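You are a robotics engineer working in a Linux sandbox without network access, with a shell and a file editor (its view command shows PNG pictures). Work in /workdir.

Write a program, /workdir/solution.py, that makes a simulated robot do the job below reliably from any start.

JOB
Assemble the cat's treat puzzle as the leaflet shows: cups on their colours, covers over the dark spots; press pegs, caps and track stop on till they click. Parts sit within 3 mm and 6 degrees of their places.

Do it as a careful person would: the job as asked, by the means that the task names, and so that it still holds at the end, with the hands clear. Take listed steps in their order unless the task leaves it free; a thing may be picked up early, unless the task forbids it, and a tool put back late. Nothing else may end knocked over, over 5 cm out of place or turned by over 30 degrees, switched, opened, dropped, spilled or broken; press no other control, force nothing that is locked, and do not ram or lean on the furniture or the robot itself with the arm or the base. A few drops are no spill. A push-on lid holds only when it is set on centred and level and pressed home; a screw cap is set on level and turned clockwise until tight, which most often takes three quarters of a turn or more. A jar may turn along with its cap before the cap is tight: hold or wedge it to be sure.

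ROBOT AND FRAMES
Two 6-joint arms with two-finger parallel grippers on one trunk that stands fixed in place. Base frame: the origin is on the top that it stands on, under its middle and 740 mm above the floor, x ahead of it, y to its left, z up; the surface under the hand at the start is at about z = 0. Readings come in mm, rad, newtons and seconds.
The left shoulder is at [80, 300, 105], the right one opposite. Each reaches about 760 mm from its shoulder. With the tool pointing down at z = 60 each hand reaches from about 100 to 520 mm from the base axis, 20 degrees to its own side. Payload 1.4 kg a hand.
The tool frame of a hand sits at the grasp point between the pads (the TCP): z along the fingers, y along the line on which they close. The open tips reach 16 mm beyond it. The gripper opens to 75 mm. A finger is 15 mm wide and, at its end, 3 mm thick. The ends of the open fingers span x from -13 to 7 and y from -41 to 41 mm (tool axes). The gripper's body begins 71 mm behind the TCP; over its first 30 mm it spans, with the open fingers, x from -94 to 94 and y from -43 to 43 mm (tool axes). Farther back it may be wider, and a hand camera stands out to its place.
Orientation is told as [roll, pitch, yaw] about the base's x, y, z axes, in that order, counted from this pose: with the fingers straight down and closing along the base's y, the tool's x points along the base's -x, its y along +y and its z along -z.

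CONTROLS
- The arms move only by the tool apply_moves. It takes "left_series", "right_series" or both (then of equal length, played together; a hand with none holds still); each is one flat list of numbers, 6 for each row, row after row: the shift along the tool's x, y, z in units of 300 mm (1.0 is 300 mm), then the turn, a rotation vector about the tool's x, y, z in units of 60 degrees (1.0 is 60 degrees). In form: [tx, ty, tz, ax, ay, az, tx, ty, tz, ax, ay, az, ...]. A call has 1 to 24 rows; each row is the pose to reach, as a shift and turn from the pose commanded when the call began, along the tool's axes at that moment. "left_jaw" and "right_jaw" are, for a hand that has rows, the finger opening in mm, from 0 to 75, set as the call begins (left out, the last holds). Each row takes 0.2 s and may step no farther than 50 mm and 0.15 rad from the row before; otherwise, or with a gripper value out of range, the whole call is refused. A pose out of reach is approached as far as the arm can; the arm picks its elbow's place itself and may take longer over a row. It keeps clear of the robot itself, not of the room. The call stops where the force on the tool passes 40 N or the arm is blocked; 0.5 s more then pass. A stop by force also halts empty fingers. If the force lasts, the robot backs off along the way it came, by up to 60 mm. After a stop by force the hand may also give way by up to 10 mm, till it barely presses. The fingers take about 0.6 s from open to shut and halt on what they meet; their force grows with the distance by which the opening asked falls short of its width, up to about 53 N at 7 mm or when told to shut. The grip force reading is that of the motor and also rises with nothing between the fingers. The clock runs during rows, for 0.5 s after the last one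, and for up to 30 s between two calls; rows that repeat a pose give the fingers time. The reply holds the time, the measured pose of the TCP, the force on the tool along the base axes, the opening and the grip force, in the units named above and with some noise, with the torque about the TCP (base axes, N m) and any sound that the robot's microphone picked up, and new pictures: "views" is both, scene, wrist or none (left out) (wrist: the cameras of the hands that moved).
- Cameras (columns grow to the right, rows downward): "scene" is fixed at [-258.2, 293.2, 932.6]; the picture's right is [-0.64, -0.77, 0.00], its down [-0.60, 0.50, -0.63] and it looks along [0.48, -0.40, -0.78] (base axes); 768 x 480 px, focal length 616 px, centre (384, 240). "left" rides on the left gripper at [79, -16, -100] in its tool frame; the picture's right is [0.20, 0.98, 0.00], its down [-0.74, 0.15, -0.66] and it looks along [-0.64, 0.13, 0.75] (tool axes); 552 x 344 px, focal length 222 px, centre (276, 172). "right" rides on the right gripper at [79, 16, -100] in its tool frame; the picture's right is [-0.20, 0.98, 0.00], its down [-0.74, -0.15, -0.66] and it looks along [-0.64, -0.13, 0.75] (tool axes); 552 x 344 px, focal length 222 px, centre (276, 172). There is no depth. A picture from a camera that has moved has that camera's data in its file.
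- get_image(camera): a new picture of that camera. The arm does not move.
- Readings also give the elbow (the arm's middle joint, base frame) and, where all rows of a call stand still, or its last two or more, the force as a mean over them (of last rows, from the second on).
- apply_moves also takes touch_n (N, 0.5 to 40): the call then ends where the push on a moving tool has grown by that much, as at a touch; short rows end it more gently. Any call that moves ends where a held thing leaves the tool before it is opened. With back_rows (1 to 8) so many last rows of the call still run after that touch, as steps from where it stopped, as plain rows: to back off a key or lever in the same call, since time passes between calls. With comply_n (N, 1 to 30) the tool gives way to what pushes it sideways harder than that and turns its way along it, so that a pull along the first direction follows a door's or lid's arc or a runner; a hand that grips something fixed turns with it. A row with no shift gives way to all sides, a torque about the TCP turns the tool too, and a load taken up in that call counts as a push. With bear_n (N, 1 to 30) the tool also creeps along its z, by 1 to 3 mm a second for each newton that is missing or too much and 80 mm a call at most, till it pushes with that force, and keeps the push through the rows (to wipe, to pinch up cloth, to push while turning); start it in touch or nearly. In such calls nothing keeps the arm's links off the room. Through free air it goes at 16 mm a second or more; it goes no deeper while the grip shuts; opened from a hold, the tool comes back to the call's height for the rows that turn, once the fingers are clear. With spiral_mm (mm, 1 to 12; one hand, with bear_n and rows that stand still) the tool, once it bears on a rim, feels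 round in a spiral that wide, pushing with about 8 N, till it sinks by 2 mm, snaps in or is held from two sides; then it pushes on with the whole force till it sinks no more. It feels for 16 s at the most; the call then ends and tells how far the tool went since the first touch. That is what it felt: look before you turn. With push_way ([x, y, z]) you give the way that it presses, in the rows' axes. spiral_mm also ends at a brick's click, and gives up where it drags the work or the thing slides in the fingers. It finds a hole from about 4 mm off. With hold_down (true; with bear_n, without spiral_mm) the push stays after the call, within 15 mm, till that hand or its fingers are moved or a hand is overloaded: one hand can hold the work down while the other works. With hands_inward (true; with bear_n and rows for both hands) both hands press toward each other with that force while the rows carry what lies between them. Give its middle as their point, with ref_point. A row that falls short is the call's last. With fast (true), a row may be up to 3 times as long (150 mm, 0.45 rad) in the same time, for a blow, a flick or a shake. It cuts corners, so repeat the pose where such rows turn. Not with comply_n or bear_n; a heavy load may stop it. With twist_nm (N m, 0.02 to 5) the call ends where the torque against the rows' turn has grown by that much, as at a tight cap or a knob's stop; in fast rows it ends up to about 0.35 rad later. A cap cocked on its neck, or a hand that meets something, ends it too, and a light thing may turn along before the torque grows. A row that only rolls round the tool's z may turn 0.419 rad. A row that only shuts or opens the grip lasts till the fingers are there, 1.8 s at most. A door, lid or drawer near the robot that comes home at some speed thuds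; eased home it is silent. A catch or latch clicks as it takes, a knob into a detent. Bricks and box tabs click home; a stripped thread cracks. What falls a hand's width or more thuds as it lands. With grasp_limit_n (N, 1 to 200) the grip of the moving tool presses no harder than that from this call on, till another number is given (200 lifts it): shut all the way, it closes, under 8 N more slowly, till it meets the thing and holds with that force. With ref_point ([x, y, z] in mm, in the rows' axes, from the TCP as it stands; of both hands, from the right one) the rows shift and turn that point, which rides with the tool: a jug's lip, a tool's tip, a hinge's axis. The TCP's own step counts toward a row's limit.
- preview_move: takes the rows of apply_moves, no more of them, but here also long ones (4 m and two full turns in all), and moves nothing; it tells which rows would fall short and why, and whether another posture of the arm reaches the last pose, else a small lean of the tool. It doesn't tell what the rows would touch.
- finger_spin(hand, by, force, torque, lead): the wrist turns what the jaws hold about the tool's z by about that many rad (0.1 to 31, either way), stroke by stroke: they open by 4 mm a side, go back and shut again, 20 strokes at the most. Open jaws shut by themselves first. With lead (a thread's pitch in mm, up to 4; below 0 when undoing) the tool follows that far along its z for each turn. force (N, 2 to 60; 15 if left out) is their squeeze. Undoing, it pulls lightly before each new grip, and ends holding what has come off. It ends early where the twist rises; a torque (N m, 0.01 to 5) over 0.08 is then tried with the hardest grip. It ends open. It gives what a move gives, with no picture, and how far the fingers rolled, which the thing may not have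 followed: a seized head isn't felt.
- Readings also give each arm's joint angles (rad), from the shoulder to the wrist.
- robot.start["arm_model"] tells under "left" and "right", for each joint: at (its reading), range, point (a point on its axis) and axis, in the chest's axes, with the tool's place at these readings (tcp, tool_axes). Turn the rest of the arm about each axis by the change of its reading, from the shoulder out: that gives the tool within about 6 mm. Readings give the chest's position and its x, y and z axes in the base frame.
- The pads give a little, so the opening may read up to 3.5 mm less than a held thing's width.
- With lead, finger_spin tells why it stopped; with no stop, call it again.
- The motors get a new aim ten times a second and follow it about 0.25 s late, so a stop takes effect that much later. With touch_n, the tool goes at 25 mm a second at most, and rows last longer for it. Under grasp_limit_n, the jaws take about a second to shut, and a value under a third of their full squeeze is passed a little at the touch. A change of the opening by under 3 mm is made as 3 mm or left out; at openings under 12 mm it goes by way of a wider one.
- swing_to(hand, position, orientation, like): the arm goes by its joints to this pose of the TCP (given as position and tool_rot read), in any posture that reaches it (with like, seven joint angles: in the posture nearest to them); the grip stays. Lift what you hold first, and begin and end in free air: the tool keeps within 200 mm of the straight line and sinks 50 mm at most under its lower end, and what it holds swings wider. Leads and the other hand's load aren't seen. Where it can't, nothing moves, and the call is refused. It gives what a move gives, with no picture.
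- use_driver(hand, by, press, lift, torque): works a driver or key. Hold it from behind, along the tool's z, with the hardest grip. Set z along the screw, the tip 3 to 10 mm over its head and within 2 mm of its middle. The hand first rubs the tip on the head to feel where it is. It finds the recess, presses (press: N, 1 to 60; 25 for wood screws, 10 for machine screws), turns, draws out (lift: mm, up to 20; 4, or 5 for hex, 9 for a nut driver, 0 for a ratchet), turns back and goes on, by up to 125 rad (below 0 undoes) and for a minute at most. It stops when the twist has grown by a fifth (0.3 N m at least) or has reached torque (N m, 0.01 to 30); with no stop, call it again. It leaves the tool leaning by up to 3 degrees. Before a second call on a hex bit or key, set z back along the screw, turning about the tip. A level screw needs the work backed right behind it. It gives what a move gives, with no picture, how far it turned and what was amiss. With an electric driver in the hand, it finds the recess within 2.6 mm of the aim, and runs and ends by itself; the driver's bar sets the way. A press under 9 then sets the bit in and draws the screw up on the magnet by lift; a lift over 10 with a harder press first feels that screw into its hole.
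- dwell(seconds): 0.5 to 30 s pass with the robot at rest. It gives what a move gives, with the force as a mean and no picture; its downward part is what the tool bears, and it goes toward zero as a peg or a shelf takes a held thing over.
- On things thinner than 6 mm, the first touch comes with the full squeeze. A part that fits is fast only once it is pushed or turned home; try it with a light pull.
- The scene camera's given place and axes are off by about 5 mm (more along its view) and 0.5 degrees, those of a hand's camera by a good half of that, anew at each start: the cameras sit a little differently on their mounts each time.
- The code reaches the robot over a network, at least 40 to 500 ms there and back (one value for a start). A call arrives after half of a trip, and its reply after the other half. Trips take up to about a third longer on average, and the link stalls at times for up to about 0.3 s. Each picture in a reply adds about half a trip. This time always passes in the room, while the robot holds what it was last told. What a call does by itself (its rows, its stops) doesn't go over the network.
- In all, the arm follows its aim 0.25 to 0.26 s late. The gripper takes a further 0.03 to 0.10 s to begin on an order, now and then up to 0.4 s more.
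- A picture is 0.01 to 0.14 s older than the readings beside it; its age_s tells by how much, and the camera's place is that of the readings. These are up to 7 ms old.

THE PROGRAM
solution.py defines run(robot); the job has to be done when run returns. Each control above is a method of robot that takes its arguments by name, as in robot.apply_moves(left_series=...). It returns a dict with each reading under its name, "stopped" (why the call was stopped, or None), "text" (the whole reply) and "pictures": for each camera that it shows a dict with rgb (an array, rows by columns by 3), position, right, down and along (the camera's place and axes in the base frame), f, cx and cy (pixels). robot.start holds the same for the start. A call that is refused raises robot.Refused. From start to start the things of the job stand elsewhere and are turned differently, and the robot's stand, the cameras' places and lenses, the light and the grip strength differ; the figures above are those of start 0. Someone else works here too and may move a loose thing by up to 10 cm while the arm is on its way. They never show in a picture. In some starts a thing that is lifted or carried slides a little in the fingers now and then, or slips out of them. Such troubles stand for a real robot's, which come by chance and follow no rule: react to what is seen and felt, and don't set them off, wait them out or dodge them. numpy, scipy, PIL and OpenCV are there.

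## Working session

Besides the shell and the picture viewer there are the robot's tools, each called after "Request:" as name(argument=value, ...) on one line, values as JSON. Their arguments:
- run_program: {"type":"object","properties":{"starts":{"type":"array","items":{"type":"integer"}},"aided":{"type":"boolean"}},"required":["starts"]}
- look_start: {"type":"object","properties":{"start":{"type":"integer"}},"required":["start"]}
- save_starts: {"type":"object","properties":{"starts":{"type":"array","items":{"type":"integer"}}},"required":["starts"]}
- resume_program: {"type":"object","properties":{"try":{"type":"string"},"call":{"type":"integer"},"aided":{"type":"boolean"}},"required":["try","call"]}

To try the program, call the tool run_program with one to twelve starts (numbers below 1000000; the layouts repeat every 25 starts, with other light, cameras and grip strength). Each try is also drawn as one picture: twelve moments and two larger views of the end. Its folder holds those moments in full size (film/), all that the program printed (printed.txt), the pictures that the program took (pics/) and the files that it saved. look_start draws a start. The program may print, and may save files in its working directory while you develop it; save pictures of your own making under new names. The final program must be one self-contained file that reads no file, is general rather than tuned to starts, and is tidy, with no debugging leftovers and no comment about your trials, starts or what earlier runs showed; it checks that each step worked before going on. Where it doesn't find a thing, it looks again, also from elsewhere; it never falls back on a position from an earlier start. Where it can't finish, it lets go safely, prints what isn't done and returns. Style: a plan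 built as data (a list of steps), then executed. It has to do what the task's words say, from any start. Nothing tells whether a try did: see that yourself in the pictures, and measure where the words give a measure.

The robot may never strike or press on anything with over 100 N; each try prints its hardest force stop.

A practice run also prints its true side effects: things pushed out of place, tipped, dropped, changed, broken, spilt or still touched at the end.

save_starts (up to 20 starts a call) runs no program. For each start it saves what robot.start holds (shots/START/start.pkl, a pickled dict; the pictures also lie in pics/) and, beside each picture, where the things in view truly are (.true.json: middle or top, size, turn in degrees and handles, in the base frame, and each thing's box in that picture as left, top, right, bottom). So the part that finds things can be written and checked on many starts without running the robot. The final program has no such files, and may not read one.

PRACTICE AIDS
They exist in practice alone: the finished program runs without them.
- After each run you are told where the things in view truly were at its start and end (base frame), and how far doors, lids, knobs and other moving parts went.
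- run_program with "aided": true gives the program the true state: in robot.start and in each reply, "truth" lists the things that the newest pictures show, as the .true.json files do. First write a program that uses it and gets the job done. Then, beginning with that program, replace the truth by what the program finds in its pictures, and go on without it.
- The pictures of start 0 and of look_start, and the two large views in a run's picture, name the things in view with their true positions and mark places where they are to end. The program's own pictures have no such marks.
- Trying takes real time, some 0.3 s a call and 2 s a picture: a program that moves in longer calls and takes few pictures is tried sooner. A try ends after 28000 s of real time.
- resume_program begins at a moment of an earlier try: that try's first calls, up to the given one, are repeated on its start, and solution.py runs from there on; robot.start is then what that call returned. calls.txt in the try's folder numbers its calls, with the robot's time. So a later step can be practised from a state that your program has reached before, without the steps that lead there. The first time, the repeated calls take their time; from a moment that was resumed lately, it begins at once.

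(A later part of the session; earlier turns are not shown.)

```bash
cd /workdir/src; cat room.py plan.py handle.py
```

```text
from spot import *

# ---------------------------------------------------------------- keeping clear of things
SPREAD = np.array([2.0, 8.0, 22.0, 42.0, 60.0])  # how far the height map is widened for each size of ball


def hand_balls(hand, opening, held=()):
    """The hand and what it holds as balls in the tool's frame: x, y, z, radius, size class."""
    balls = []
    for z, near, far, outer in [(16, 4.5, -4.5, 2.7), (10, 5.4, -9.7, 3.7), (4, 5.6, -14.7, 4.8), (-8, 4.7, -25.8, 7.2),
                                (-19, 4.8, -37, 11.4), (-31, 4.9, -50, 16), (-46, 4.5, -70, 23), (-61, 3.9, -92, 26)]:
        for x in np.linspace(near, far, 2 + int((near - far) / 17)):
            balls += [(x, side * (opening / 2 + outer), z, 0 if z > 0 else 2 - 0.14 * (z + 8), 0 if z > 0 else 1) for side in (-1, 1)]
    balls += [(x, y, -82, 23, 2) for x in (-78, -44, -12) for y in (-36, 0, 36)]
    side = -1 if hand == "left" else 1
    balls += [(84, 19 * side, -111, 21, 2), (40, 10 * side, -112, 12, 2), (-44, 0, -128, 34, 3), (-44, 0, -166, 38, 3)]
    for points in held:
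        balls += [(*points[k], 0, 1) for k in np.unique((points @ np.r_[np.eye(3), block(*[(-1, 1)] * 3), -np.eye(3)].T).argmax(0))]
    return np.array(balls)


def from_segment(points, a, b):
    along = b - a
    share = np.clip(((points - a) * along).sum(-1) / ((along * along).sum(-1) + 1e-9), 0, 1)
    return np.linalg.norm(points - a - share[..., None] * along, axis=-1)


class Room:
    """A height map of the table with all that stands on it, but for the parts left out."""

    CELL, LOW, SIZE = 2.0, np.array([-300.0, -1100.0]), (560, 1100)

    def __init__(self, world, without=(), floor=0):
        self.gauge = world.gauge
        board = world.gauge.board()
        bodies = [carry(board, s.points) for s in BOARD] + world.leaflet_bodies()
        bodies += [lathe([(55, 0), (55, 20)]), lathe([(40, 0), (40, 100)])] + [lathe([(25, 0), (25, 44)], place[:2]) for place in world.blocked]
        for hand, (x, y) in ARM_BASE.items():
            plate = block((x - 39, x + 43), (y - 98, y + 98), (0, 60))
            bodies += [plate, carry(self.gauge.footing(hand), plate)]
        for part in world.parts:
            if part not in without and not part.lost:
                bodies += [carry(board @ part.t if part.mounted else part.t, s.points) for s in part.shapes]
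        heights = np.full(self.SIZE, 255, np.uint8)
        self.paint(heights, block((-260, 745), (min(board[1, 3] - 740, -420), max(board[1, 3] + 740, 420)), (floor,)))
        for points in sorted(bodies, key=lambda p: p[:, 2].max()):
            if points[:, 2].max() > floor:
                self.paint(heights, points)
        discs = [cv2.getStructuringElement(cv2.MORPH_ELLIPSE, (int(2 * r / self.CELL) + 1,) * 2) for r in SPREAD]
        self.maps = np.array([cv2.dilate(heights, disc) for disc in discs]).astype(np.int16)
        self.maps[self.maps == 255] = 2000

    def paint(self, heights, points):
        corners = cv2.convexHull(np.round((points[:, :2] - self.LOW)[:, ::-1] / self.CELL).astype(np.int32))
        cv2.fillConvexPoly(heights, corners, int(np.clip(np.round(points[:, 2].max()), 0, 255)))

    def height(self, points, size):
        cells = np.clip(np.round((points[..., :2] - self.LOW) / self.CELL).astype(int), 0, np.array(self.SIZE) - 1)
        return self.maps[size, cells[..., 0], cells[..., 1]]

    def clearance(self, hand, q, balls):
        """For postures q (n, 6): the height above things straight below, the same for things nearby, and the gap to the robot."""
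        shoulder, elbow, knuckle, tool = self.gauge.frames(hand, q)
        base = carry(self.gauge.footing(hand), (*ARM_BASE[hand], 105))
        wrist = tool[:, :3, 3] - tool[:, :3, :3] @ TCP_FROM_WRIST
        inward = np.cross(np.cross((0, 0, 1), unit(shoulder - base)), unit(wrist - knuckle))
        links = np.stack([wrist - 58 * inward, knuckle, 0.7 * knuckle + 0.3 * elbow, 0.35 * knuckle + 0.65 * elbow, elbow], 1)
        points = np.concatenate([carry(tool, balls[:, :3]), links], 1).astype(np.float32)
        radii, sizes = np.r_[balls[:, 3], [40] * 5], np.r_[balls[:, 4], [3] * 5].astype(int)
        bottoms = points[..., 2] - radii
        near = self.height(points, sizes + 1)
        *joints, other = self.gauge.frames(HANDS[1 - HANDS.index(hand)], PARKED)
        joints.append(other[:3, 3])
        rods = [(np.array([28.0, 0, 0]), np.array([-112.0, 0, 400]), 25)] + [(a, b, 75) for a, b in zip(joints, joints[1:])]
        gap = np.full(len(q), 60.0)
        for a, b, radius in rods:
            close = from_segment(points[:, -7:], a, b).min(1) < radius + 260
            gap[close] = np.minimum(gap[close], (from_segment(points[close], a, b) - radii).min(1) - radius)
        close = from_segment(tool[:, :3, 3], shoulder, elbow) < 290
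        own = np.minimum(from_segment(points[close, :-4], shoulder[close, None], elbow[close, None]) - 42,
                         np.linalg.norm(points[close, :-4] - base, axis=-1) - 68)
        gap[close] = np.minimum(gap[close], (own - radii[:-4]).min(1))
        return (bottoms - self.height(points, sizes)).min(1), np.where((near > 3) | (sizes > 0), bottoms - near, 99).min(1), gap

    def posture_costs(self, hand, tools, balls, rise=40):
        """The cost of working at each tool pose and coming down onto it from above; infinite where that can't be done."""
        low, high = self.gauge.joints(hand, tools), self.gauge.joints(hand, shifted(tools, (0, 0, rise)))
        margin = np.minimum(self.gauge.margin(hand, low), self.gauge.margin(hand, high))
        costs = np.full(len(tools), np.inf)
        can = np.flatnonzero((margin > 0.035) & (np.abs(high - low).max(-1, initial=0, where=margin[:, None] > 0) < 0.7))
        if len(can):
            below, nearby, gap = self.clearance(hand, low[can], balls)
            gap = np.minimum(gap, self.clearance(hand, high[can], balls[::3])[2])
            cost = 3 * ramp(margin[can], 0.18, 0.035) + 3 * ramp(nearby, 6, -10) + 5 * ramp(gap, 22, 5)
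            costs[can] = np.where((below > -0.5) & (gap > 5), cost, np.inf)
        return costs

    def route(self, hand, start, goal, balls):
        """A joint path from start to goal that keeps clear, as low and short as it can be; None if there is none."""
        def raised(q, by):
            up = joints_for(hand, shifted(forward(hand, q), (0, 0, by)))
            return np.clip(up, JOINT_LOW + 0.05, JOINT_HIGH - 0.05) if np.isfinite(up).all() else q - (0, by / 600, 0, 0, 0, 0)

        ways = [[raised(start, a), raised(goal, b)] for a, b in ((0, 0), (25, 25), (50, 10), (10, 50), (55, 55), (90, 90), (140, 140), (200, 200))]
        for lean, elbow in ((0.1, 1.4), (-0.2, 1.3), (0.5, 0.9)):
            high = [np.array([q[0], lean, elbow, 1.3, 0, q[5]]) for q in (start, goal)]
            ways += [[raised(start, by), *vias, raised(goal, by)] for by in (10, 70) for vias in (high, [np.mean(high, 0)])]
        best = (np.inf, None)
        for way in ways:
            stops = [start, *way, goal]
            path = np.concatenate([np.linspace(a, b, 2 + int((np.abs(b - a) * (1, 1, 1, 0.6, 0.5, 0.3)).max() / 0.025))[1:] for a, b in zip(stops, stops[1:])])
            if len(path) < best[0]:
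                below, nearby, gap = self.clearance(hand, path, balls)
                lowest = (self.gauge.tool(hand, path)[:, 2] @ np.c_[balls[:, :3], np.ones(len(balls))].T - balls[:, 3]).min(1)
                cost = len(path) + (8 * ramp(nearby, 16, -5) + 12 * ramp(below, 16, 0) + 4 * ramp(gap, 25, 5) + 2 * ramp(lowest, 62, 45)).sum()
                if below.min() > min(1, below[0] - 1) and gap.min() > min(4, gap[0] - 1) and cost < best[0]:
                    best = (cost, path)
        return best[1]
from room import *

# ---------------------------------------------------------------- choosing holds, and stops on the table in between
PAD = np.array([-1.0, 0.0, 11.5])  # the point between the fingertips that goes on a part's grip point
YAWS = deg(np.arange(0, 360, 15))
LEANS = (-53, -45, -30, -15, 0, 15, 30, 37, 45)
BETWEEN = (np.arange(24)[:, None] - np.arange(24)) % 24
REGRASP = 14.0
UP, SIDE, OVER = range(3)


def hold_of(part, yaw, lean):
    """The tool's pose in the part's frame. From above, a peg is held low down, where it is hardly tapered."""
    axes = tool_axes(yaw, lean)
    return pose(part.grip - (0, 0, 6 * (part.kind == "peg" and abs(lean) < deg(40))) - axes @ PAD, axes)


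def course_of(start, goal):
    """Poses along the straight way from one pose to another."""
    way = (start - goal)[:3, 3]
    return np.array([start] + [shifted(goal, share * way) for share in np.linspace(1, 0, int(np.linalg.norm(way) / 25) + 2)[1:]])


def board_costs(room, hand, part, course):
    """The cost of holds along a course of tool poses in the board's frame; at a price, a hold may serve for its beginning only."""
    costs = np.maximum.accumulate([room.posture_costs(hand, room.gauge.board() @ tools, hand_balls(hand, part.width + 9)) for tools in course])
    leans, along = np.arccos(np.clip(-course[0][:, 2, 2], -1, 1)), course[0][:, 0, 0]
    costs = np.maximum(costs[:2].max(0), np.minimum(costs, 24).mean(0)) + (leans / 0.13) ** 2
    return costs + (part.kind == "cover") * (2 * along ** 2 + 3 * ramp(along, 0, 1))


def rest_of(t):
    return UP if t[2, 2] > 0.7 else OVER if t[2, 2] < -0.7 else SIDE


def turned_to(t, direction):
    """A round part's pose, turned about its axis till its y axis lies nearest to that direction."""
    x, y, _ = t[:3, :3].T @ direction
    return t @ pose(rotation=rot(2, np.arctan2(-x, y)))


class Transfer:
    """The cheapest way for a part from where it lies to its poses on the board, over free spots where it is taken anew.

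    A mode is a way of resting (the part's tilt) together with a lean of the tool."""

    def __init__(self, world, part, goals, without=(), far_from=()):
        self.world, self.part, self.goals = world, part, goals
        self.room = Room(world, [part, *without])
        self.balls = {hand: hand_balls(hand, part.width + 13) for hand in HANDS}
        self.tilts = {UP: (0,), SIDE: (0, 90, -90), OVER: (0, 90, -90, 180)}[max(rest_of(part.t), SIDE * (part.round and part.failures > 0))]
        self.modes = [(tilt, lean) for tilt in self.tilts for lean in LEANS]
        tilts, leans = np.array(self.modes).T
        self.rests = np.abs(tilts) // 90
        misfit = np.abs(wrap(deg((leans - tilts)[:, None] - (leans - tilts))))
        links = np.where(misfit < deg(9), misfit * 25, np.inf)
        self.turnable = np.where((self.rests[:, None] != SIDE) | (np.arange(24) == 0), 0, np.inf)
        self.spots = self.free_spots(far_from)
        costs = self.costs_at(self.spots)
        last = np.full((2, len(self.modes), 24), np.inf)
        for n, hand in enumerate(HANDS):
            for m, lean in enumerate(LEANS):
                if abs(lean) <= 30:
                    last[n, m] = self.goal_costs(hand, hold_of(part, YAWS, deg(lean)))
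        last = last.reshape(2, len(self.modes), part.symmetry, -1).min(2)
        self.holding = last = np.tile(last, part.symmetry)
        for _ in range(3):
            picks = (costs[..., None] + (self.holding + self.turnable)[:, None][..., BETWEEN]).min((0, 3))
            self.lying = REGRASP + np.stack([picks[:, self.rests == rest].min(1, initial=np.inf) for rest in range(3)], 1)
            if part.round:
                self.lying[:, ::2] = self.lying[:, ::2].min(-1, keepdims=True)
            puts = (costs[..., None] + self.lying[:, self.rests][..., BETWEEN]).min((1, 3)) + self.turnable
            self.holding = np.minimum(last, (links[..., None] + puts[:, None]).min(2))

    def free_spots(self, far_from):
        """Up to 28 places on the table, roomy ones first, spread over both arms' reach."""
        grid = np.stack(np.meshgrid(np.arange(120, 560, 20.0), self.world.gauge.x[-2] + np.arange(-540, 541, 20.0)), -1).reshape(-1, 2)
        free = cv2.distanceTransform((self.room.maps[0] == 0).astype(np.uint8), cv2.DIST_L2, 5) * Room.CELL
        space = free[tuple(np.round((grid - Room.LOW) / Room.CELL).astype(int).T)]
        reach = np.min([np.linalg.norm(grid - base, axis=1) for base in ARM_BASE.values()], 0)
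        worth = np.minimum(space, 110) - 0.1 * np.abs(reach - 290)
        spots = []
        for k in np.argsort(-worth):
            apart = all(np.linalg.norm(grid[k] - s) > 65 for s in spots) and all(np.linalg.norm(grid[k] - p[:2]) > 250 for p in far_from)
            if space[k] > np.linalg.norm((self.part.points - self.part.grip)[:, :2], axis=1).max() + 24 and apart and len(spots) < 28:
                spots.append(grid[k])
        return np.array(spots)

    def tools_at(self, places, turn=0.0, level=0.0):
        """Tool poses for each place, mode and yaw."""
        return np.stack([self.part.resting(places[:, None], turn + YAWS + np.pi * (tilt < 0), deg(tilt), level) @ hold_of(self.part, 0, deg(lean - tilt))
                         for tilt, lean in self.modes], 1)

    def costs_at(self, places, turn=0.0, level=0.0):
        tools = self.tools_at(places, turn, level)
        costs = np.array([self.room.posture_costs(hand, tools.reshape(-1, 4, 4), self.balls[hand]) for hand in HANDS])
        return costs.reshape(2, *tools.shape[:3]) + (np.array(self.modes)[:, 1:] / 30) ** 2

    def goal_costs(self, hand, holds, turn=np.eye(4)):
        return board_costs(self.room, hand, self.part, [goal @ turn @ holds for goal in self.goals])

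    def picks(self):
        """The ways to take the part: cost, hand, tool pose and the width between the fingers."""
        part, rest = self.part, rest_of(self.part.t)
        turn = np.arctan2(*part.t[1::-1, 2 if rest == SIDE else 0])
        place, level = carry(part.t, part.grip)[None], carry(part.t, part.points)[:, 2].min()
        after = self.holding + self.turnable
        after = after.min(-1, keepdims=True) if part.round and rest != SIDE else after
        costs = self.costs_at(place, turn, level)[:, 0] + after + np.where(self.rests == rest, 0, np.inf)[:, None]
        tools = self.tools_at(place, turn, level)[0]
        options = [(costs[n, m, k], HANDS[n], tools[m, k], part.width) for n, m, k in np.argwhere(np.isfinite(costs))]
        if rest == SIDE and part.round:
            leans = np.tile(LEANS, 2)
            axes = tool_axes(turn + np.repeat([-1, 1], len(LEANS)) * np.pi / 2, deg(leans))
            tools = pose(carry(part.t, (0, 0, part.length / 2)) - axes @ PAD, axes)
            for hand in HANDS:
                costs = self.room.posture_costs(hand, tools, hand_balls(hand, part.length + 13)) + (leans / 30) ** 2
                options += [(cost + self.lying[:, SIDE].min() + 2 * REGRASP, hand, t, part.length) for cost, t in zip(costs, tools)]
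        return [o for o in options if np.isfinite(o[0])]

    def puts(self, hand, held):
        """Where to bring a part with the pose `held` in the tool's frame: cost, whether it is the goal, turn or pose."""
        part, hold = self.part, inv(held)
        turns = pose(rotation=rot(2, np.arange(part.symmetry) * 2 * np.pi / part.symmetry))
        options = [(cost, True, turn) for cost, turn in zip(self.goal_costs(hand, hold, turns), turns)]
        hanging = tool_axes(YAWS) @ held[:3, :3]
        tips = carry(hold, block((-8, 7), (0,), (19,)))
        lowest = (np.r_[part.points, tips] @ hanging[0, 2]).min()
        ways = [(pose(np.c_[self.spots, np.full(len(self.spots), -lowest)][:, None] - hanging @ part.grip * (1, 1, 0), hanging), 6 * REGRASP)]
        ways += [(part.resting(self.spots[:, None], YAWS + np.pi * (tilt < 0), deg(tilt + off)), self.lying[:, abs(tilt) // 90].ravel() + abs(off) / 2)
                 for tilt in self.tilts for off in ((0, -4, 4, -8, 8) if part.round else (0,))]
        for poses, later in ways:
            poses = poses.reshape(-1, 4, 4)
            tools = poses @ hold
            costs = self.room.posture_costs(hand, tools, self.balls[hand]) + later
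            costs += np.linalg.norm(tools[:, :2, 3] - self.world.arms[hand].tool[:2, 3], axis=1) / 250
            options += [(costs[k], False, poses[k]) for k in np.argsort(costs)[:6]]
        return [o for o in options if np.isfinite(o[0])]
from plan import *

# ---------------------------------------------------------------- taking, carrying and setting down
RISE = np.array([0.0, 0.0, 40.0])
UPWARD = np.array([0.0, 0.0, 1.0])
TIPS = np.array([(6.2, 16.0), (-7.3, 16.0)])  # x and z of a fingertip's corners


class Trouble(Exception):
    """Something did not go as planned; the step is begun anew from what is seen then."""


class Shifted(Trouble):
    """The part has moved in the fingers, and its new pose there is known."""


class Hands:
    """Moves of the two arms, one at a time, and the part that is in hand.

    `taken` is its pose in the tool's frame when it was gripped, `held` the same as the newest picture has it."""

    def __init__(self, world):
        self.world, self.gauge = world, world.gauge
        self.arm = self.part = self.taken = self.held = self.width = None

    def held_bodies(self):
        return [carry(self.held, s.points) for s in self.part.shapes] if self.part else []

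    def look(self):
        return self.world.picture(self.arm, self.held_bodies())

    def use(self, hand, room):
        if self.arm is not None and self.arm.hand != hand:
            self.travel(PARKED, room, look=False)
            self.world.arms[hand].synced = False
        self.arm = self.world.arms[hand]

    def travel(self, goal, room, jaw=None, look=True):
        """Go to these joint angles by a clear way."""
        arm = self.arm
        if not arm.synced:
            arm.sync()
        path = room.route(arm.hand, arm.q, goal, hand_balls(arm.hand, max(arm.opening, jaw or 0), self.held_bodies()))
        if path is None:
            raise Trouble("no clear way")
        arm.follow(path, rest=int(look), look=look, jaw=jaw)
        self.check_hold()
        if arm.halted:
            raise Trouble("the arm was stopped on its way")

    def go(self, tool, room, jaw=None):
        goal = self.gauge.joints(self.arm.hand, tool)
        if self.gauge.margin(self.arm.hand, goal) < 0.005:
            raise Trouble("out of reach")
        self.travel(goal, room, jaw)

    def slide(self, tool, speed=14, look=False, **options):
        """Go straight to a tool pose, as far as the joints allow."""
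        path = self.arm.line(tool)
        path = path[:np.r_[self.gauge.margin(self.arm.hand, path) > 0, False].argmin()]
        if len(path):
            self.arm.follow(path, speed, rest=int(look), look=look, **options)
        self.check_hold()

    def let_go(self):
        if not self.part.mounted:
            self.part.t = self.arm.tool @ self.held
        self.part = None

    def check_hold(self):
        if self.part and self.arm.opening < self.width / 2:
            self.part.lost = not self.part.mounted
            self.let_go()
            raise Trouble("the part slipped out")

    def touch_down(self, tool, point):
        """Come down past a tool pose till something stops the hand; gives the height above that pose, or None."""
        for depth in (4.5, 9, 14):
            self.arm.nudge(shifted(tool, -depth * UPWARD), point, rows=4, free=False)
            height = -self.arm.miss(tool, point)[2]
            if height > 2.3 - depth:
                return height
        return None

    def feel_table(self, tool):
        """Set the open fingertips on the table at this tool pose, to learn its true height."""
        arm = self.arm
        tips = np.array([(x, side * (arm.opening / 2 + 1), z) for x, z in TIPS for side in (-1, 1)])
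        level = shifted(tool, -carry(tool, tips)[:, 2].min() * UPWARD)
        self.slide(shifted(level, 4 * UPWARD))
        felt = self.touch_down(level, PAD)
        stance, tip = arm.stance(), pose(tips[carry(arm.tool, tips)[:, 2].argmin()])
        height = (arm.tool @ tip)[2, 3]
        dbg("table at %.1f" % height)  #D
        if felt is None or height > 5:
            raise Trouble("the table is not where it should be")
        self.gauge.learn_place(lambda x: stance.tool(x) @ tip, UPWARD[None], -0.2, 0.4)

    def grasp(self, part, t, hold, width):
        """Come down on a part at the pose t and shut the fingers. `hold` is the tool's pose on it."""
        arm, tool = self.arm, t @ hold
        self.slide(tool, 10)
        if arm.halted or arm.settle(tool, PAD, within=1.5, tries=2) > 4:
            raise Trouble("the hand did not get down to the part")
        squeeze = min(part.squeeze, 25) if rest_of(t) == SIDE else part.squeeze
        arm.stay(3 if squeeze > 60 else 7, jaw=0, grasp_limit_n=squeeze)
        for _ in range(3):
            if arm.reply[arm.hand + "_grip_force"] < 0.7 * min(squeeze, 40):
                arm.stay(3)
        held, self.width = inv(arm.tool) @ t, arm.opening
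        dbg("grasp", (inv(tool) @ arm.tool)[:3, 3], "opening", arm.opening, arm.reply[arm.hand + "_grip_force"])  #D
        if not width - 5 < arm.opening < width + 3:
            arm.stay(3, jaw=width + 15, grasp_limit_n=200)
            raise Trouble("the fingers did not close on the part")
        if part.round and width == part.width:
            held = turned_to(held, (0, 1, 0))
            held = held @ pose(part.grip, rot(0, -np.arcsin(-held[1, 2]))) @ pose(-part.grip)
        held[1, 3] -= carry(held, part.grip if width == part.width else (0, 0, part.length / 2))[1]
        self.part, self.taken, self.held = part, held, held

    def pick_up(self, part, hold, width, picture):
        """Grasp and lift a part that the picture shows; for a low one, the table's height is felt first."""
        if part.middle()[2] < 14 and part.round:
            self.feel_table(part.t @ hold)
            part.t = self.world.sight_part(picture, part.shapes, part.t, (3, 3, 0.1), (0.003, 0.003, 0.05)).pose
        self.grasp(part, part.t, hold, width)
        self.slide(shifted(part.t @ hold, RISE), look=True)
        self.sight_held(self.look(), slack=1.0)
        self.taken = self.held

    def sight_held(self, picture, edges=None, slack=0.5, search=True):
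        """Refine the pose of the part in hand, and search for it if it is not there; True if it has moved in the fingers."""
        part, eye = self.part, inv(self.gauge.mount(self.arm.hand))
        edges = edges or part.edges

        def fit_near(held, slide, swing, start=None):
            spread = in_own_axes(held, (slide, 0.3, slide), (0.008, swing, 0.02), PAD)
            return fit_outline(picture, edges, eye @ held, spread, (3, 2, 2), start, picture.blind)

        near = fit = fit_near(self.taken, slack, 0.01)
        for swing in deg([0, -8, 8, -17, 17, -28, 28, -40, 40, -55, 55] * search):
            margin = 0.2 if swing and fit is near else 0.1
            if fit.share + margin < 1:
                held = pose(PAD, rot(1, swing)) @ pose(-PAD) @ self.taken
                other = fit_near(held, 4, 0.08 if swing else 0.01, slide_onto_edges(picture, edges, eye @ held, 12, picture.blind))
                if other.share > max(0.72, fit.share + margin) and other.agree > max(18 if swing else 11, fit.agree + 2):
                    fit = other
        dbg_held(self, picture, edges, near, fit)  #D
        before, self.held = self.held, inv(eye) @ fit.t
        if fit is not near:
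            self.taken = self.held
        return fit is not near and np.linalg.norm(carry(self.held, part.points) - carry(before, part.points), axis=1).max() > 3

    def release(self, clear=13):
        """Let go of the part where it is, and rise."""
        arm = self.arm
        self.let_go()
        arm.stay(2, jaw=self.width + clear + 2, grasp_limit_n=200)
        for _ in range(3):
            if arm.opening < arm.jaw - 2:
                arm.stay(2)
        self.slide(shifted(arm.tool, RISE), look=True)

    def set_down(self, t, room):
        """Put the part in hand on the table at the pose t."""
        part = self.part
        self.go(shifted(t @ inv(self.held), RISE * 0.7), room)
        if self.sight_held(self.look()):
            raise Shifted("the part has shifted in the fingers")
        tool = t @ inv(self.held)
        self.slide(shifted(tool, 3 * UPWARD), 10)
        height = self.touch_down(tool, PAD)
        dbg("down at", height)  #D
        if height is not None and height > 9:
            self.world.blocked.append(carry(t, part.grip))
            raise Trouble("the place is not free")
        self.release()
        rest = rest_of(part.t)
        tilt = rest * 90 + 4 * (rest == SIDE and part.kind == "peg")
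        part.t = part.resting(carry(part.t, part.grip), np.arctan2(*part.t[1::-1, 2 if rest == SIDE else 0]) + np.pi * (rest == OVER), deg(tilt))
```

```bash
cd /workdir/src; cat fitting.py job.py
```

```text
from survey import *

# ---------------------------------------------------------------- putting a part into its place on the board
FLEX = 0.135  # mm that the arm bends for each newton, unseen by its readings


class Fitter:
    """Ways to mount the part in hand. Each takes the part's goal, a pose in the board's frame."""

    def __init__(self, hands):
        self.hands, self.world, self.gauge = hands, hands.world, hands.gauge
        self.bias = np.zeros(3)

    def on_board(self):
        """The pose of the part in hand in the board's frame."""
        return shifted(inv(self.gauge.board()) @ self.hands.arm.tool @ self.hands.held, self.bias)

    def place(self, goal):
        """Where the part is, from its goal along the board's axes."""
        return (self.on_board() - goal)[:3, 3]

    def tool_for(self, goal, offset):
        return self.gauge.board() @ shifted(goal, offset - self.bias) @ inv(self.hands.held)

    def learn_height(self, above):
        """Take in a touch that came this much early. A camera errs mostly along its line of sight."""
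        sight = (self.on_board() - inv(self.gauge.board()) @ self.hands.arm.stance().camera())[:3, 3]
        self.bias = self.bias - 0.6 * np.clip(above, -4, 4) * unit(sight) / min(unit(sight)[2], -0.6)

    def look(self, search=True):
        """See anew where the board lies and how the part sits in the fingers."""
        hands = self.hands
        picture = hands.look()
        moved = hands.part and hands.sight_held(picture, self.world.in_place(hands.part, self.on_board(), picture), search=search)
        for doubt, reach in ((0.5, 0), (6, 20), (50, np.inf)):
            self.gauge.loosen_board(doubt)
            fit = self.world.sight_board(picture, reach)
            dbg_board(self, picture, fit, reach)  #D
            if fit.trusted and moved:
                raise Shifted("the part has shifted in the fingers")
            if fit.trusted:
                return picture
        raise Trouble("the board is not in sight")

    def hover(self, goal, offset, room):
        self.bias, self.hands.arm.clicks = np.zeros(3), 0
        for _ in range(2):
            self.hands.go(self.tool_for(goal, offset), room)
            self.look()
            if np.linalg.norm(self.place(goal) - offset) < 12:
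                break

    def sink(self, goal, mouth, seat):
        """Let the part bear lightly on its place and stir it where it sticks; True once it has come down to its seat."""
        arm, point = self.hands.arm, self.hands.held[:3, 3]
        arm.dip(point, self.place(goal)[2] - mouth + 5.5)
        level, deep, stirred = mouth, seat + 1 + 0.15 * (mouth - seat), False
        for _ in range(10):
            self.hands.check_hold()
            height = self.place(goal)[2]
            dbg("  sink", self.place(goal), "stirred" * stirred, dbg_true(self))  #D
            if arm.clicks or height < deep:
                return True
            if height < level - 2.2:
                level, stirred = height, False
                arm.nudge(shifted(arm.tool, -min(height - seat + 4, 8) * UPWARD), point, rows=3, free=False)
            elif not stirred and not arm.halted:
                stirred, firm = True, seat > 0 and height < seat + 6.5
                deep = max(deep, height - 1.6) if firm else deep
                arm.stir(point, 4.5, 12 * firm)
            else:
                break
        if level == mouth:
            self.learn_height(height - mouth + 0.8)
        return False

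    def ways_in(self, goal, mouth, seat):
        """Try the likeliest spots, and yield when the part goes in. It meets the board `mouth` above its goal and sinks to `seat`."""
        hands, arm = self.hands, self.hands.arm
        spots = block(*[np.arange(-5, 5.1, 0.4)] * 2, (0,))
        caught = ramp(np.linalg.norm(spots[:, None] - spots, axis=-1), 2.2, 0.4)
        odds = np.exp(-np.linalg.norm(spots, axis=1) / 0.7)
        for _ in range(8):
            spot = spots[(caught @ odds).argmax()]
            for _ in range(3):
                hands.slide(self.tool_for(goal, spot + (0, 0, mouth + 3.5)), 10, look=True)
                self.look()
                off, tilt = self.place(goal) - spot, np.arccos(min(self.on_board()[2, 2], 1))
                if 1.2 < off[2] - mouth < 7 and np.linalg.norm(off[:2]) < 4 and tilt < deg(2.5):
                    break
            arm.trim(hands.held[:3, 3], carry(self.gauge.board(), goal[:3, 3] - self.bias + spot + (0, 0, mouth - 0.5)))
            dbg("aimed", spot[:2], self.place(goal), "tilt", np.degrees(tilt), "bias", self.bias)  #D
            if self.sink(goal, mouth, seat):
                if not arm.clicks:
                    self.look(search=False)
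                off = self.place(goal)
                dbg("in", off, dbg_true(self))  #D
                if arm.clicks or (np.linalg.norm(off[:2]) < 4 and off[2] < mouth - 1.5 * (seat == 0)):
                    yield
            odds *= 1 - 0.8 * caught[(caught @ odds).argmax()]
            arm.dip(hands.held[:3, 3], min(self.place(goal)[2] - mouth, 0) - 3)
        raise Trouble("the part found no way in")

    def press(self, goal):
        """Push the part down harder and harder, till it clicks or has gone too far; then ease off."""
        arm = self.hands.arm
        give, force = arm.give(self.hands.held[:3, 3]), 0
        for stronger in (12, 19, 25, 30, 35, 39, 43):
            if arm.clicks or arm.halted or self.place(goal)[2] < -4 - 1.3 * FLEX * force or arm.reply[arm.hand + "_ft_force"][2] > 35:
                break
            arm.send(arm.centred() + give * np.linspace(force, stronger, 3)[1:, None], free=False)
            force = stronger
            dbg("press", force, self.place(goal), arm.reply[arm.hand + "_ft_force"], arm.clicks, dbg_true(self))  #D
        if force:
            arm.send([arm.centred() - give * force / 8] * 2, free=False)
        return arm.clicks > 0

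    def leave(self, part, t):
        """Let go of a part that should now have the pose t on the board; True if it is seen there or near by."""
        if self.hands.part:
            self.hands.release(9)
        part.t, part.mounted, part.lost = t, True, False
        return self.inspect(part, self.look())

    def inspect(self, part, picture):
        """Fit a mounted part in a picture; False if it is not seen."""
        board, edges = self.gauge.board(), self.world.in_place(part, part.t, picture)
        fit = self.world.sight_part(picture, edges, board @ part.t, (3, 3, 0.4), (0.01, 0.01, 0.08), 10)
        body = picture.cover([carry(fit.t, s.points) for s in edges]) > picture.blind * 9
        coloured = likeness(picture.hsv[body], part.colour).mean() if body.sum() > 1 else 0
        dbg_done(self, picture, part, fit, edges, coloured)  #D
        if fit.share < 0.4 or fit.agree < 15 or coloured < 0.4:
            return False
        part.t = inv(board) @ fit.pose
        return True

    def snap_on(self, goal, room, mouth, seat):
        """Set the part on its pin and press it home."""
        part = self.hands.part
        self.hover(goal, (0, 0, mouth + 18), room)
        for _ in self.ways_in(goal, mouth, seat):
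            if self.press(goal):
                break
        self.leave(part, goal)
        part.t = goal

    def drop_in(self, goal, room, mouth, lead=0):
        """Lower the part into a loose fit; a thinner pin may lead the way, from `lead` above the mouth."""
        part = self.hands.part
        self.hover(goal, (0, 0, mouth + lead + 15), room)
        if lead:
            self.hands.slide(self.tool_for(goal, (0, 0, mouth + lead + 3)), 10)
        next(self.ways_in(goal, mouth, 0))
        self.hands.touch_down(self.tool_for(goal, self.place(goal) * (1, 1, 0)), self.hands.held[:3, 3])
        if not self.leave(part, goal) or np.linalg.norm((part.t - goal)[:2, 3]) > 3.5:
            part.t, part.mounted = self.gauge.board() @ part.t, False
            raise Trouble("the part is not seated")

    def slide_in(self, goal, room, entry):
        """Set the part on the board at `entry` along the track, and push it from there to its goal."""
        hands, start = self.hands, entry - goal[0, 3]
        self.hover(goal, (start, 0, 22), room)
        hands.slide(self.tool_for(goal, (start, 0, 3)), 10)
        height = hands.touch_down(self.tool_for(goal, (start, 0, 0)), hands.held[:3, 3])
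        dbg("slider down", height)  #D
        if height is None:
            raise Trouble("the board was not felt")
        self.learn_height(height + 0.3)
        self.slide_along(goal)

    def shove(self, goal, along, side=0.0):
        """Slide the part in hand over the board to a place, and see where it has got to."""
        self.hands.slide(self.tool_for(goal, (along, side, -0.3)), 6, look=True, free=False)
        self.look(search=False)
        dbg("shoved", along, side, self.place(goal), dbg_true(self))  #D
        return self.place(goal)

    def enter(self, goal):
        """Push a slider between the rails, making up for how far the hand strays to the side; True once it is in."""
        mouth, lead = TRACK_MOUTH - goal[0, 3], 0.0
        for side in (0, 0, 0, 1.2, -1.2):
            if self.place(goal)[0] > mouth - 3.5 and not self.hands.arm.halted:
                if abs(self.shove(goal, mouth + 4, side + lead)[1] - side - lead) > 0.9:
                    self.hands.arm.nudge(self.tool_for(goal, (mouth + 4, side + lead, -0.3)), self.hands.held[:3, 3], free=False)
                lead -= 0.6 * np.clip(self.shove(goal, mouth - 9, side + lead)[1] - side, -2, 2)
        return self.place(goal)[0] <= mouth - 3.5

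    def slide_along(self, goal):
        """Push a slider along the track toward its goal in short strokes, as far as it goes freely, and leave it."""
        part, stuck, short = self.hands.part, 0, 0
        with suppress(Trouble):
            along = self.place(goal)[0] if self.enter(goal) else 0
            while abs(along) > 0.9 and stuck < 2 and not self.hands.arm.halted:
                aim = along - np.clip(along, -20, 12 if along + goal[0, 3] > -5 or stuck >= 1 else 25)
                stuck += 0.05 + 0.6 * (abs(along) < 3)
                aim -= np.sign(along) * min(0.6 * short, 3) * (aim == 0)
                heading, along = np.sign(along), self.shove(goal, aim)[0]
                short = max(heading * (along - aim), 0)
                if short > 7:
                    stuck, short = stuck + 1, 0
                    along = self.shove(goal, along + 2 * heading)[0]
        self.leave(part, shifted(goal, self.place(goal) * (1, 1, 0)))

    def swing(self, goal):
        """Turn a cover about its post to its goal, and leave it."""
        hands = self.hands
        hands.slide(self.tool_for(goal, (0, 0, 0)), 5, free=False)
        hands.arm.settle(self.tool_for(goal, (0, 0, 0)), PAD, within=1.0, tries=2, free=False)
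        self.leave(hands.part, goal)
from fitting import *

# ---------------------------------------------------------------- the job
PLAN = (  # in the leaflet's order: name, colour, place on the board, the way to mount it and its measures
    [(f"slider {n + 1}", "teal", (u, TRACK, 0), Fitter.slide_in, dict(entry=29)) for n, u in enumerate((-127.6, -83, -38.4))]
    + [("track stop", "black", (*STOP_HOLE, -14), Fitter.snap_on, dict(mouth=14, seat=3.5))]
    + [(f"cover {n + 1}", "purple", (*post, 0), Fitter.drop_in, dict(mouth=7.7, lead=8.8)) for n, post in enumerate(POSTS)]
    + [(f"cap {n + 1}", "white", (*post, 9), Fitter.snap_on, dict(mouth=7.5, seat=2.5)) for n, post in enumerate(POSTS)]
    + [(f"peg {n + 1}", "orange", (*pin, 0), Fitter.snap_on, dict(mouth=7.8, seat=3.3)) for n, pin in enumerate(PINS)]
    + [(f"{colour} cup", colour, (*well, -14), Fitter.drop_in, dict(mouth=14)) for colour, well in WELLS.items()])
ATTEMPTS = 12


def goals_of(part):
    """The first place on the board for a part of this colour."""
    return [pose(step[2]) for step in PLAN if step[1] == part.colour][:1]


class Job:
    def __init__(self, robot):
        self.world = World(robot)
        self.hands = Hands(self.world)
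        self.survey, self.fitter = Survey(self.hands), Fitter(self.hands)
        self.random = np.random.default_rng(0)
        self.refuted, self.chosen, self.retake = [], None, False
        self.troubles = (Trouble, robot.Refused, ValueError)

    def best(self, options, part):
        """The cheapest option; the more often the part has failed, the more the choice varies."""
        if not options:
            raise Trouble("there is no way to move the part")
        return min(options, key=lambda o: o[0] + 2 * min(part.failures, 4) * self.random.random())

    def find(self, colour, lost=None):
        """Search for a part of this colour, in place of one that has got lost."""
        found = self.survey.search(colour, lost.middle() if lost else self.world.gauge.board()[:3, 3], self.refuted)
        self.world.parts = [p for p in self.world.parts if p is not lost] + [found] * bool(found)
        if found is None:
            raise Trouble("no such part was found")
        found.fallen = True
        return found

    def choose(self, colour):
        """A loose part of this colour. Whatever has got lost is searched for first."""
        if self.hands.part and self.hands.part.colour != colour:
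            self.put_away()
        if self.hands.part:
            return self.hands.part
        found = [self.find(part.colour, part) for part in self.world.loose() if part.lost]
        parts = [p for p in found if p.colour == colour] or self.world.loose(colour) or [self.find(colour)]
        return min(parts, key=lambda p: (p.failures // 2, rest_of(p.t) != UP, np.linalg.norm(p.middle() - self.hands.arm.tool[:3, 3])))

    def recognise(self, part, picture):
        """Fit a loose part in a close view. Of a round one, see how it lies and tell its ends apart."""
        def fit_at(t, shapes, reach):
            return self.world.sight_part(picture, shapes, t, (8, 8, 0.2), (0.003, 0.003, 0.2), reach)

        guesses = [part.t]
        if part.kind == "peg" and rest_of(part.t) == SIDE:
            middle = part.middle() * (1, 1, 0)
            guesses.append(pose(middle, rot(2, np.pi)) @ pose(-middle) @ part.t)
        fits = [fit_at(t, part.shapes, 22) for t in guesses]
        fit = max(fits, key=lambda f: f.agree)
        if part.round and fit.agree > 8 and (fit.share < 0.75 or part.failures or part.fallen):
            middle = part.points.mean(0)
            others = [fit_at(shifted(t, (carry(fit.pose, middle) - carry(t, middle)) * (1, 1, 0)), part.edges, 12)
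                      for t in part.rests(True, carry(part.t, part.points)[:, 2].min())]
            other = max(others, key=lambda f: f.share * (f.agree > 20))
            if other.share > max(0.7, fit_at(fit.pose, part.edges, 0).share + 0.1):
                fit = other
                fits.append(fit)  #D
        dbg_part(self, picture, part, fits, fit)  #D
        if fit.share < 0.45 or fit.agree < 20:
            self.refuted.append(part.middle())
            part.lost = True
            raise Trouble("the part is not where it was")
        part.t = turned_to(fit.pose, part.t[:3, 1]) if part.round and rest_of(fit.pose) != SIDE else fit.pose
        if (part.kind == "stop" or (part.fallen and part.kind in ("cap", "cup"))) and wrong_way_round(picture, part, fit.t):
            part.t = part.t @ pose((0, 0, part.length), rot(1, np.pi))

    def take(self, part, transfer):
        """Look at the part from close by and, if it lies as was thought, pick it up in the way that suits its goal."""
        hands, room = self.hands, Room(self.world)
        cost, hand, tool, width = self.best([(o[0] + 1.5 * (o[1] != hands.arm.hand), *o[1:]) for o in transfer.picks()], part)
        hold = inv(part.t) @ tool
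        dbg("take", hand, "cost %.1f" % cost, "lean %.0f" % np.degrees(np.arcsin(tool[2, 0])), part.middle(), rest_of(part.t))  #D
        hands.use(hand, room)
        hands.go(shifted(tool, RISE), room, width + 15)
        picture = hands.look()
        self.recognise(part, picture)
        shift, turn = np.linalg.norm(untwist(inv(tool) @ part.t @ hold).reshape(2, 3), axis=1)
        if shift < 14 and turn < 0.25:
            if shift > 4 or turn > 0.1:
                hands.slide(shifted(part.t @ hold, RISE * 0.8))
            hands.pick_up(part, hold, width, picture)

    def put_away(self, far_from=()):
        """Set the part in hand down on a free spot."""
        hands = self.hands
        transfer = Transfer(self.world, hands.part, goals_of(hands.part), far_from=far_from)
        hands.set_down(self.best([o for o in transfer.puts(hands.arm.hand, hands.held) if not o[1]], hands.part)[2], transfer.room)

    def make_room(self, part, goals):
        """Carry off a loose part that keeps the hand from this one."""
        def apart(other):
            return np.linalg.norm(other.middle() - part.middle())

        near = sorted((p for p in self.world.loose() if p is not part and apart(p) < 260), key=apart)
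        for group in [[p] for p in near] + [near]:
            if Transfer(self.world, part, goals, without=group).picks():
                for other in group:
                    transfer = Transfer(self.world, other, goals_of(other))
                    if transfer.picks():
                        self.take(other, transfer)
                        return self.hands.part and self.put_away([part.middle()])
        raise Trouble("there is no way to take the part")

    def fetch(self, part, goals):
        """Get a part into a hold from which it can be mounted, standing it up or handing it over by way of the table."""
        hands, transfer = self.hands, None
        for _ in range(16):
            if transfer is None or rest_of(part.t) not in transfer.rests:
                transfer = Transfer(self.world, part, goals)
            if hands.part:
                _, final, t = self.best([o for o in transfer.puts(hands.arm.hand, hands.held) if not (o[1] and self.retake)], part)
                if final:
                    return t, transfer.room
                hands.set_down(t, transfer.room)
            elif transfer.picks():
                self.retake = False
                self.take(part, transfer)
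            else:
                self.make_room(part, goals)
                transfer = None
        raise Trouble("no good hold was found")

    def mount(self, colour, place, way, measures):
        part = self.chosen = self.choose(colour)
        goals = course_of(pose((measures["entry"], *place[1:])), pose(place)) if "entry" in measures else [pose(place)]
        turn, room = self.fetch(part, goals)
        part.goal = goals[-1] @ turn
        way(self.fitter, part.goal, room, **measures)
        self.refuted.clear()
        return part

    def straighten(self, part, just_seen):
        """See that a slider or a cover is at its goal; if it is not, take it by its knob and bring it there."""
        hands, fitter = self.hands, self.fitter
        holds = np.concatenate([hold_of(part, YAWS, deg(lean)) for lean in (-15, 0, 15)])

        def off():
            u, v, _ = carry(part.t, part.grip) - carry(part.goal, part.grip)
            return np.hypot(u, v * (0.4 if part.kind == "slider" else 1)) > 1.8

        if just_seen and not off():
            return
        room = Room(self.world, [part])
        costs = [board_costs(room, hand, part, course_of(part.t, part.goal)[:, None] @ holds) + 3 * (hand != hands.arm.hand) for hand in HANDS]
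        _, hand, hold = self.best([(costs[n][k], HANDS[n], holds[k]) for n, k in np.argwhere(np.isfinite(costs))], part)
        hands.use(hand, room)
        hands.go(shifted(self.world.gauge.board() @ part.t @ hold, RISE), Room(self.world), part.width + 12)
        if not fitter.inspect(part, fitter.look()):
            raise Trouble("the part is not seen at its place")
        if off():
            hands.grasp(part, self.world.gauge.board() @ part.t, hold, part.width)
            fitter.bias = np.zeros(3)
            (fitter.slide_along if part.kind == "slider" else fitter.swing)(part.goal)
        if off():
            raise Trouble("the part is still off its place")

    def recover(self):
        """Get the hand clear after a trouble."""
        hands = self.hands
        with suppress(*self.troubles):
            if hands.part and hands.part.mounted:
                return hands.release(9)
            if not hands.part:
                hands.arm.stay(2, jaw=max(hands.arm.opening, 25), grasp_limit_n=200)
            hands.slide(shifted(hands.arm.tool, UPWARD * np.clip(110 - hands.arm.tool[2, 3], 5, 45)), look=True)

    def do(self, name, colour, place, way, measures):
        """Mount the part of a step unless it is on the board, and see that it sits right; False if that keeps failing."""
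        dbg_step(self, name)  #D
        for _ in range(ATTEMPTS):
            there = [p for p in self.world.parts if p.mounted and np.allclose(p.goal[:3, 3], place) and p.colour == colour]
            self.chosen = there[0] if there else None
            try:
                part = self.chosen or self.mount(colour, place, way, measures)
                if not part.round:
                    self.straighten(part, just_seen=not there)
                return True
            except self.troubles as trouble:
                print(f"{name}: {trouble}")
                dbg_trace(trouble)  #D
                dbg("TROUBLE", trouble)  #D
                self.retake = self.retake or not isinstance(trouble, Shifted)
                if self.chosen:
                    self.chosen.failures += 1
                self.recover()
        return False

    def finish(self):
        """Set down what is still in hand, and get the hands clear."""
        hands = self.hands
        for _ in range(3):
            with suppress(*self.troubles):
                if hands.part:
                    self.put_away()
                return hands.travel(PARKED, Room(self.world), look=False)
            self.recover()


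def run(robot):
    robot = dbg_wrap(robot)  #D
    job, left = Job(robot), list(PLAN)
    job, left = dbg_resume(job, PLAN)  #D
    colours = [step[1] for step in PLAN]
    try:
        job.survey.take_stock({colour: colours.count(colour) for colour in (*WELLS, "teal", "purple", "orange", "black", "white")})
        while left and job.do(*left[0]):
            left.pop(0)
        left = left or [step for step in PLAN if not job.do(*step)]
    except job.troubles as trouble:
        print(trouble)
    job.finish()
    print("not done: " + ", ".join(step[0] for step in left) if left else "the puzzle is assembled")
    dbg_end(job)  #D
```

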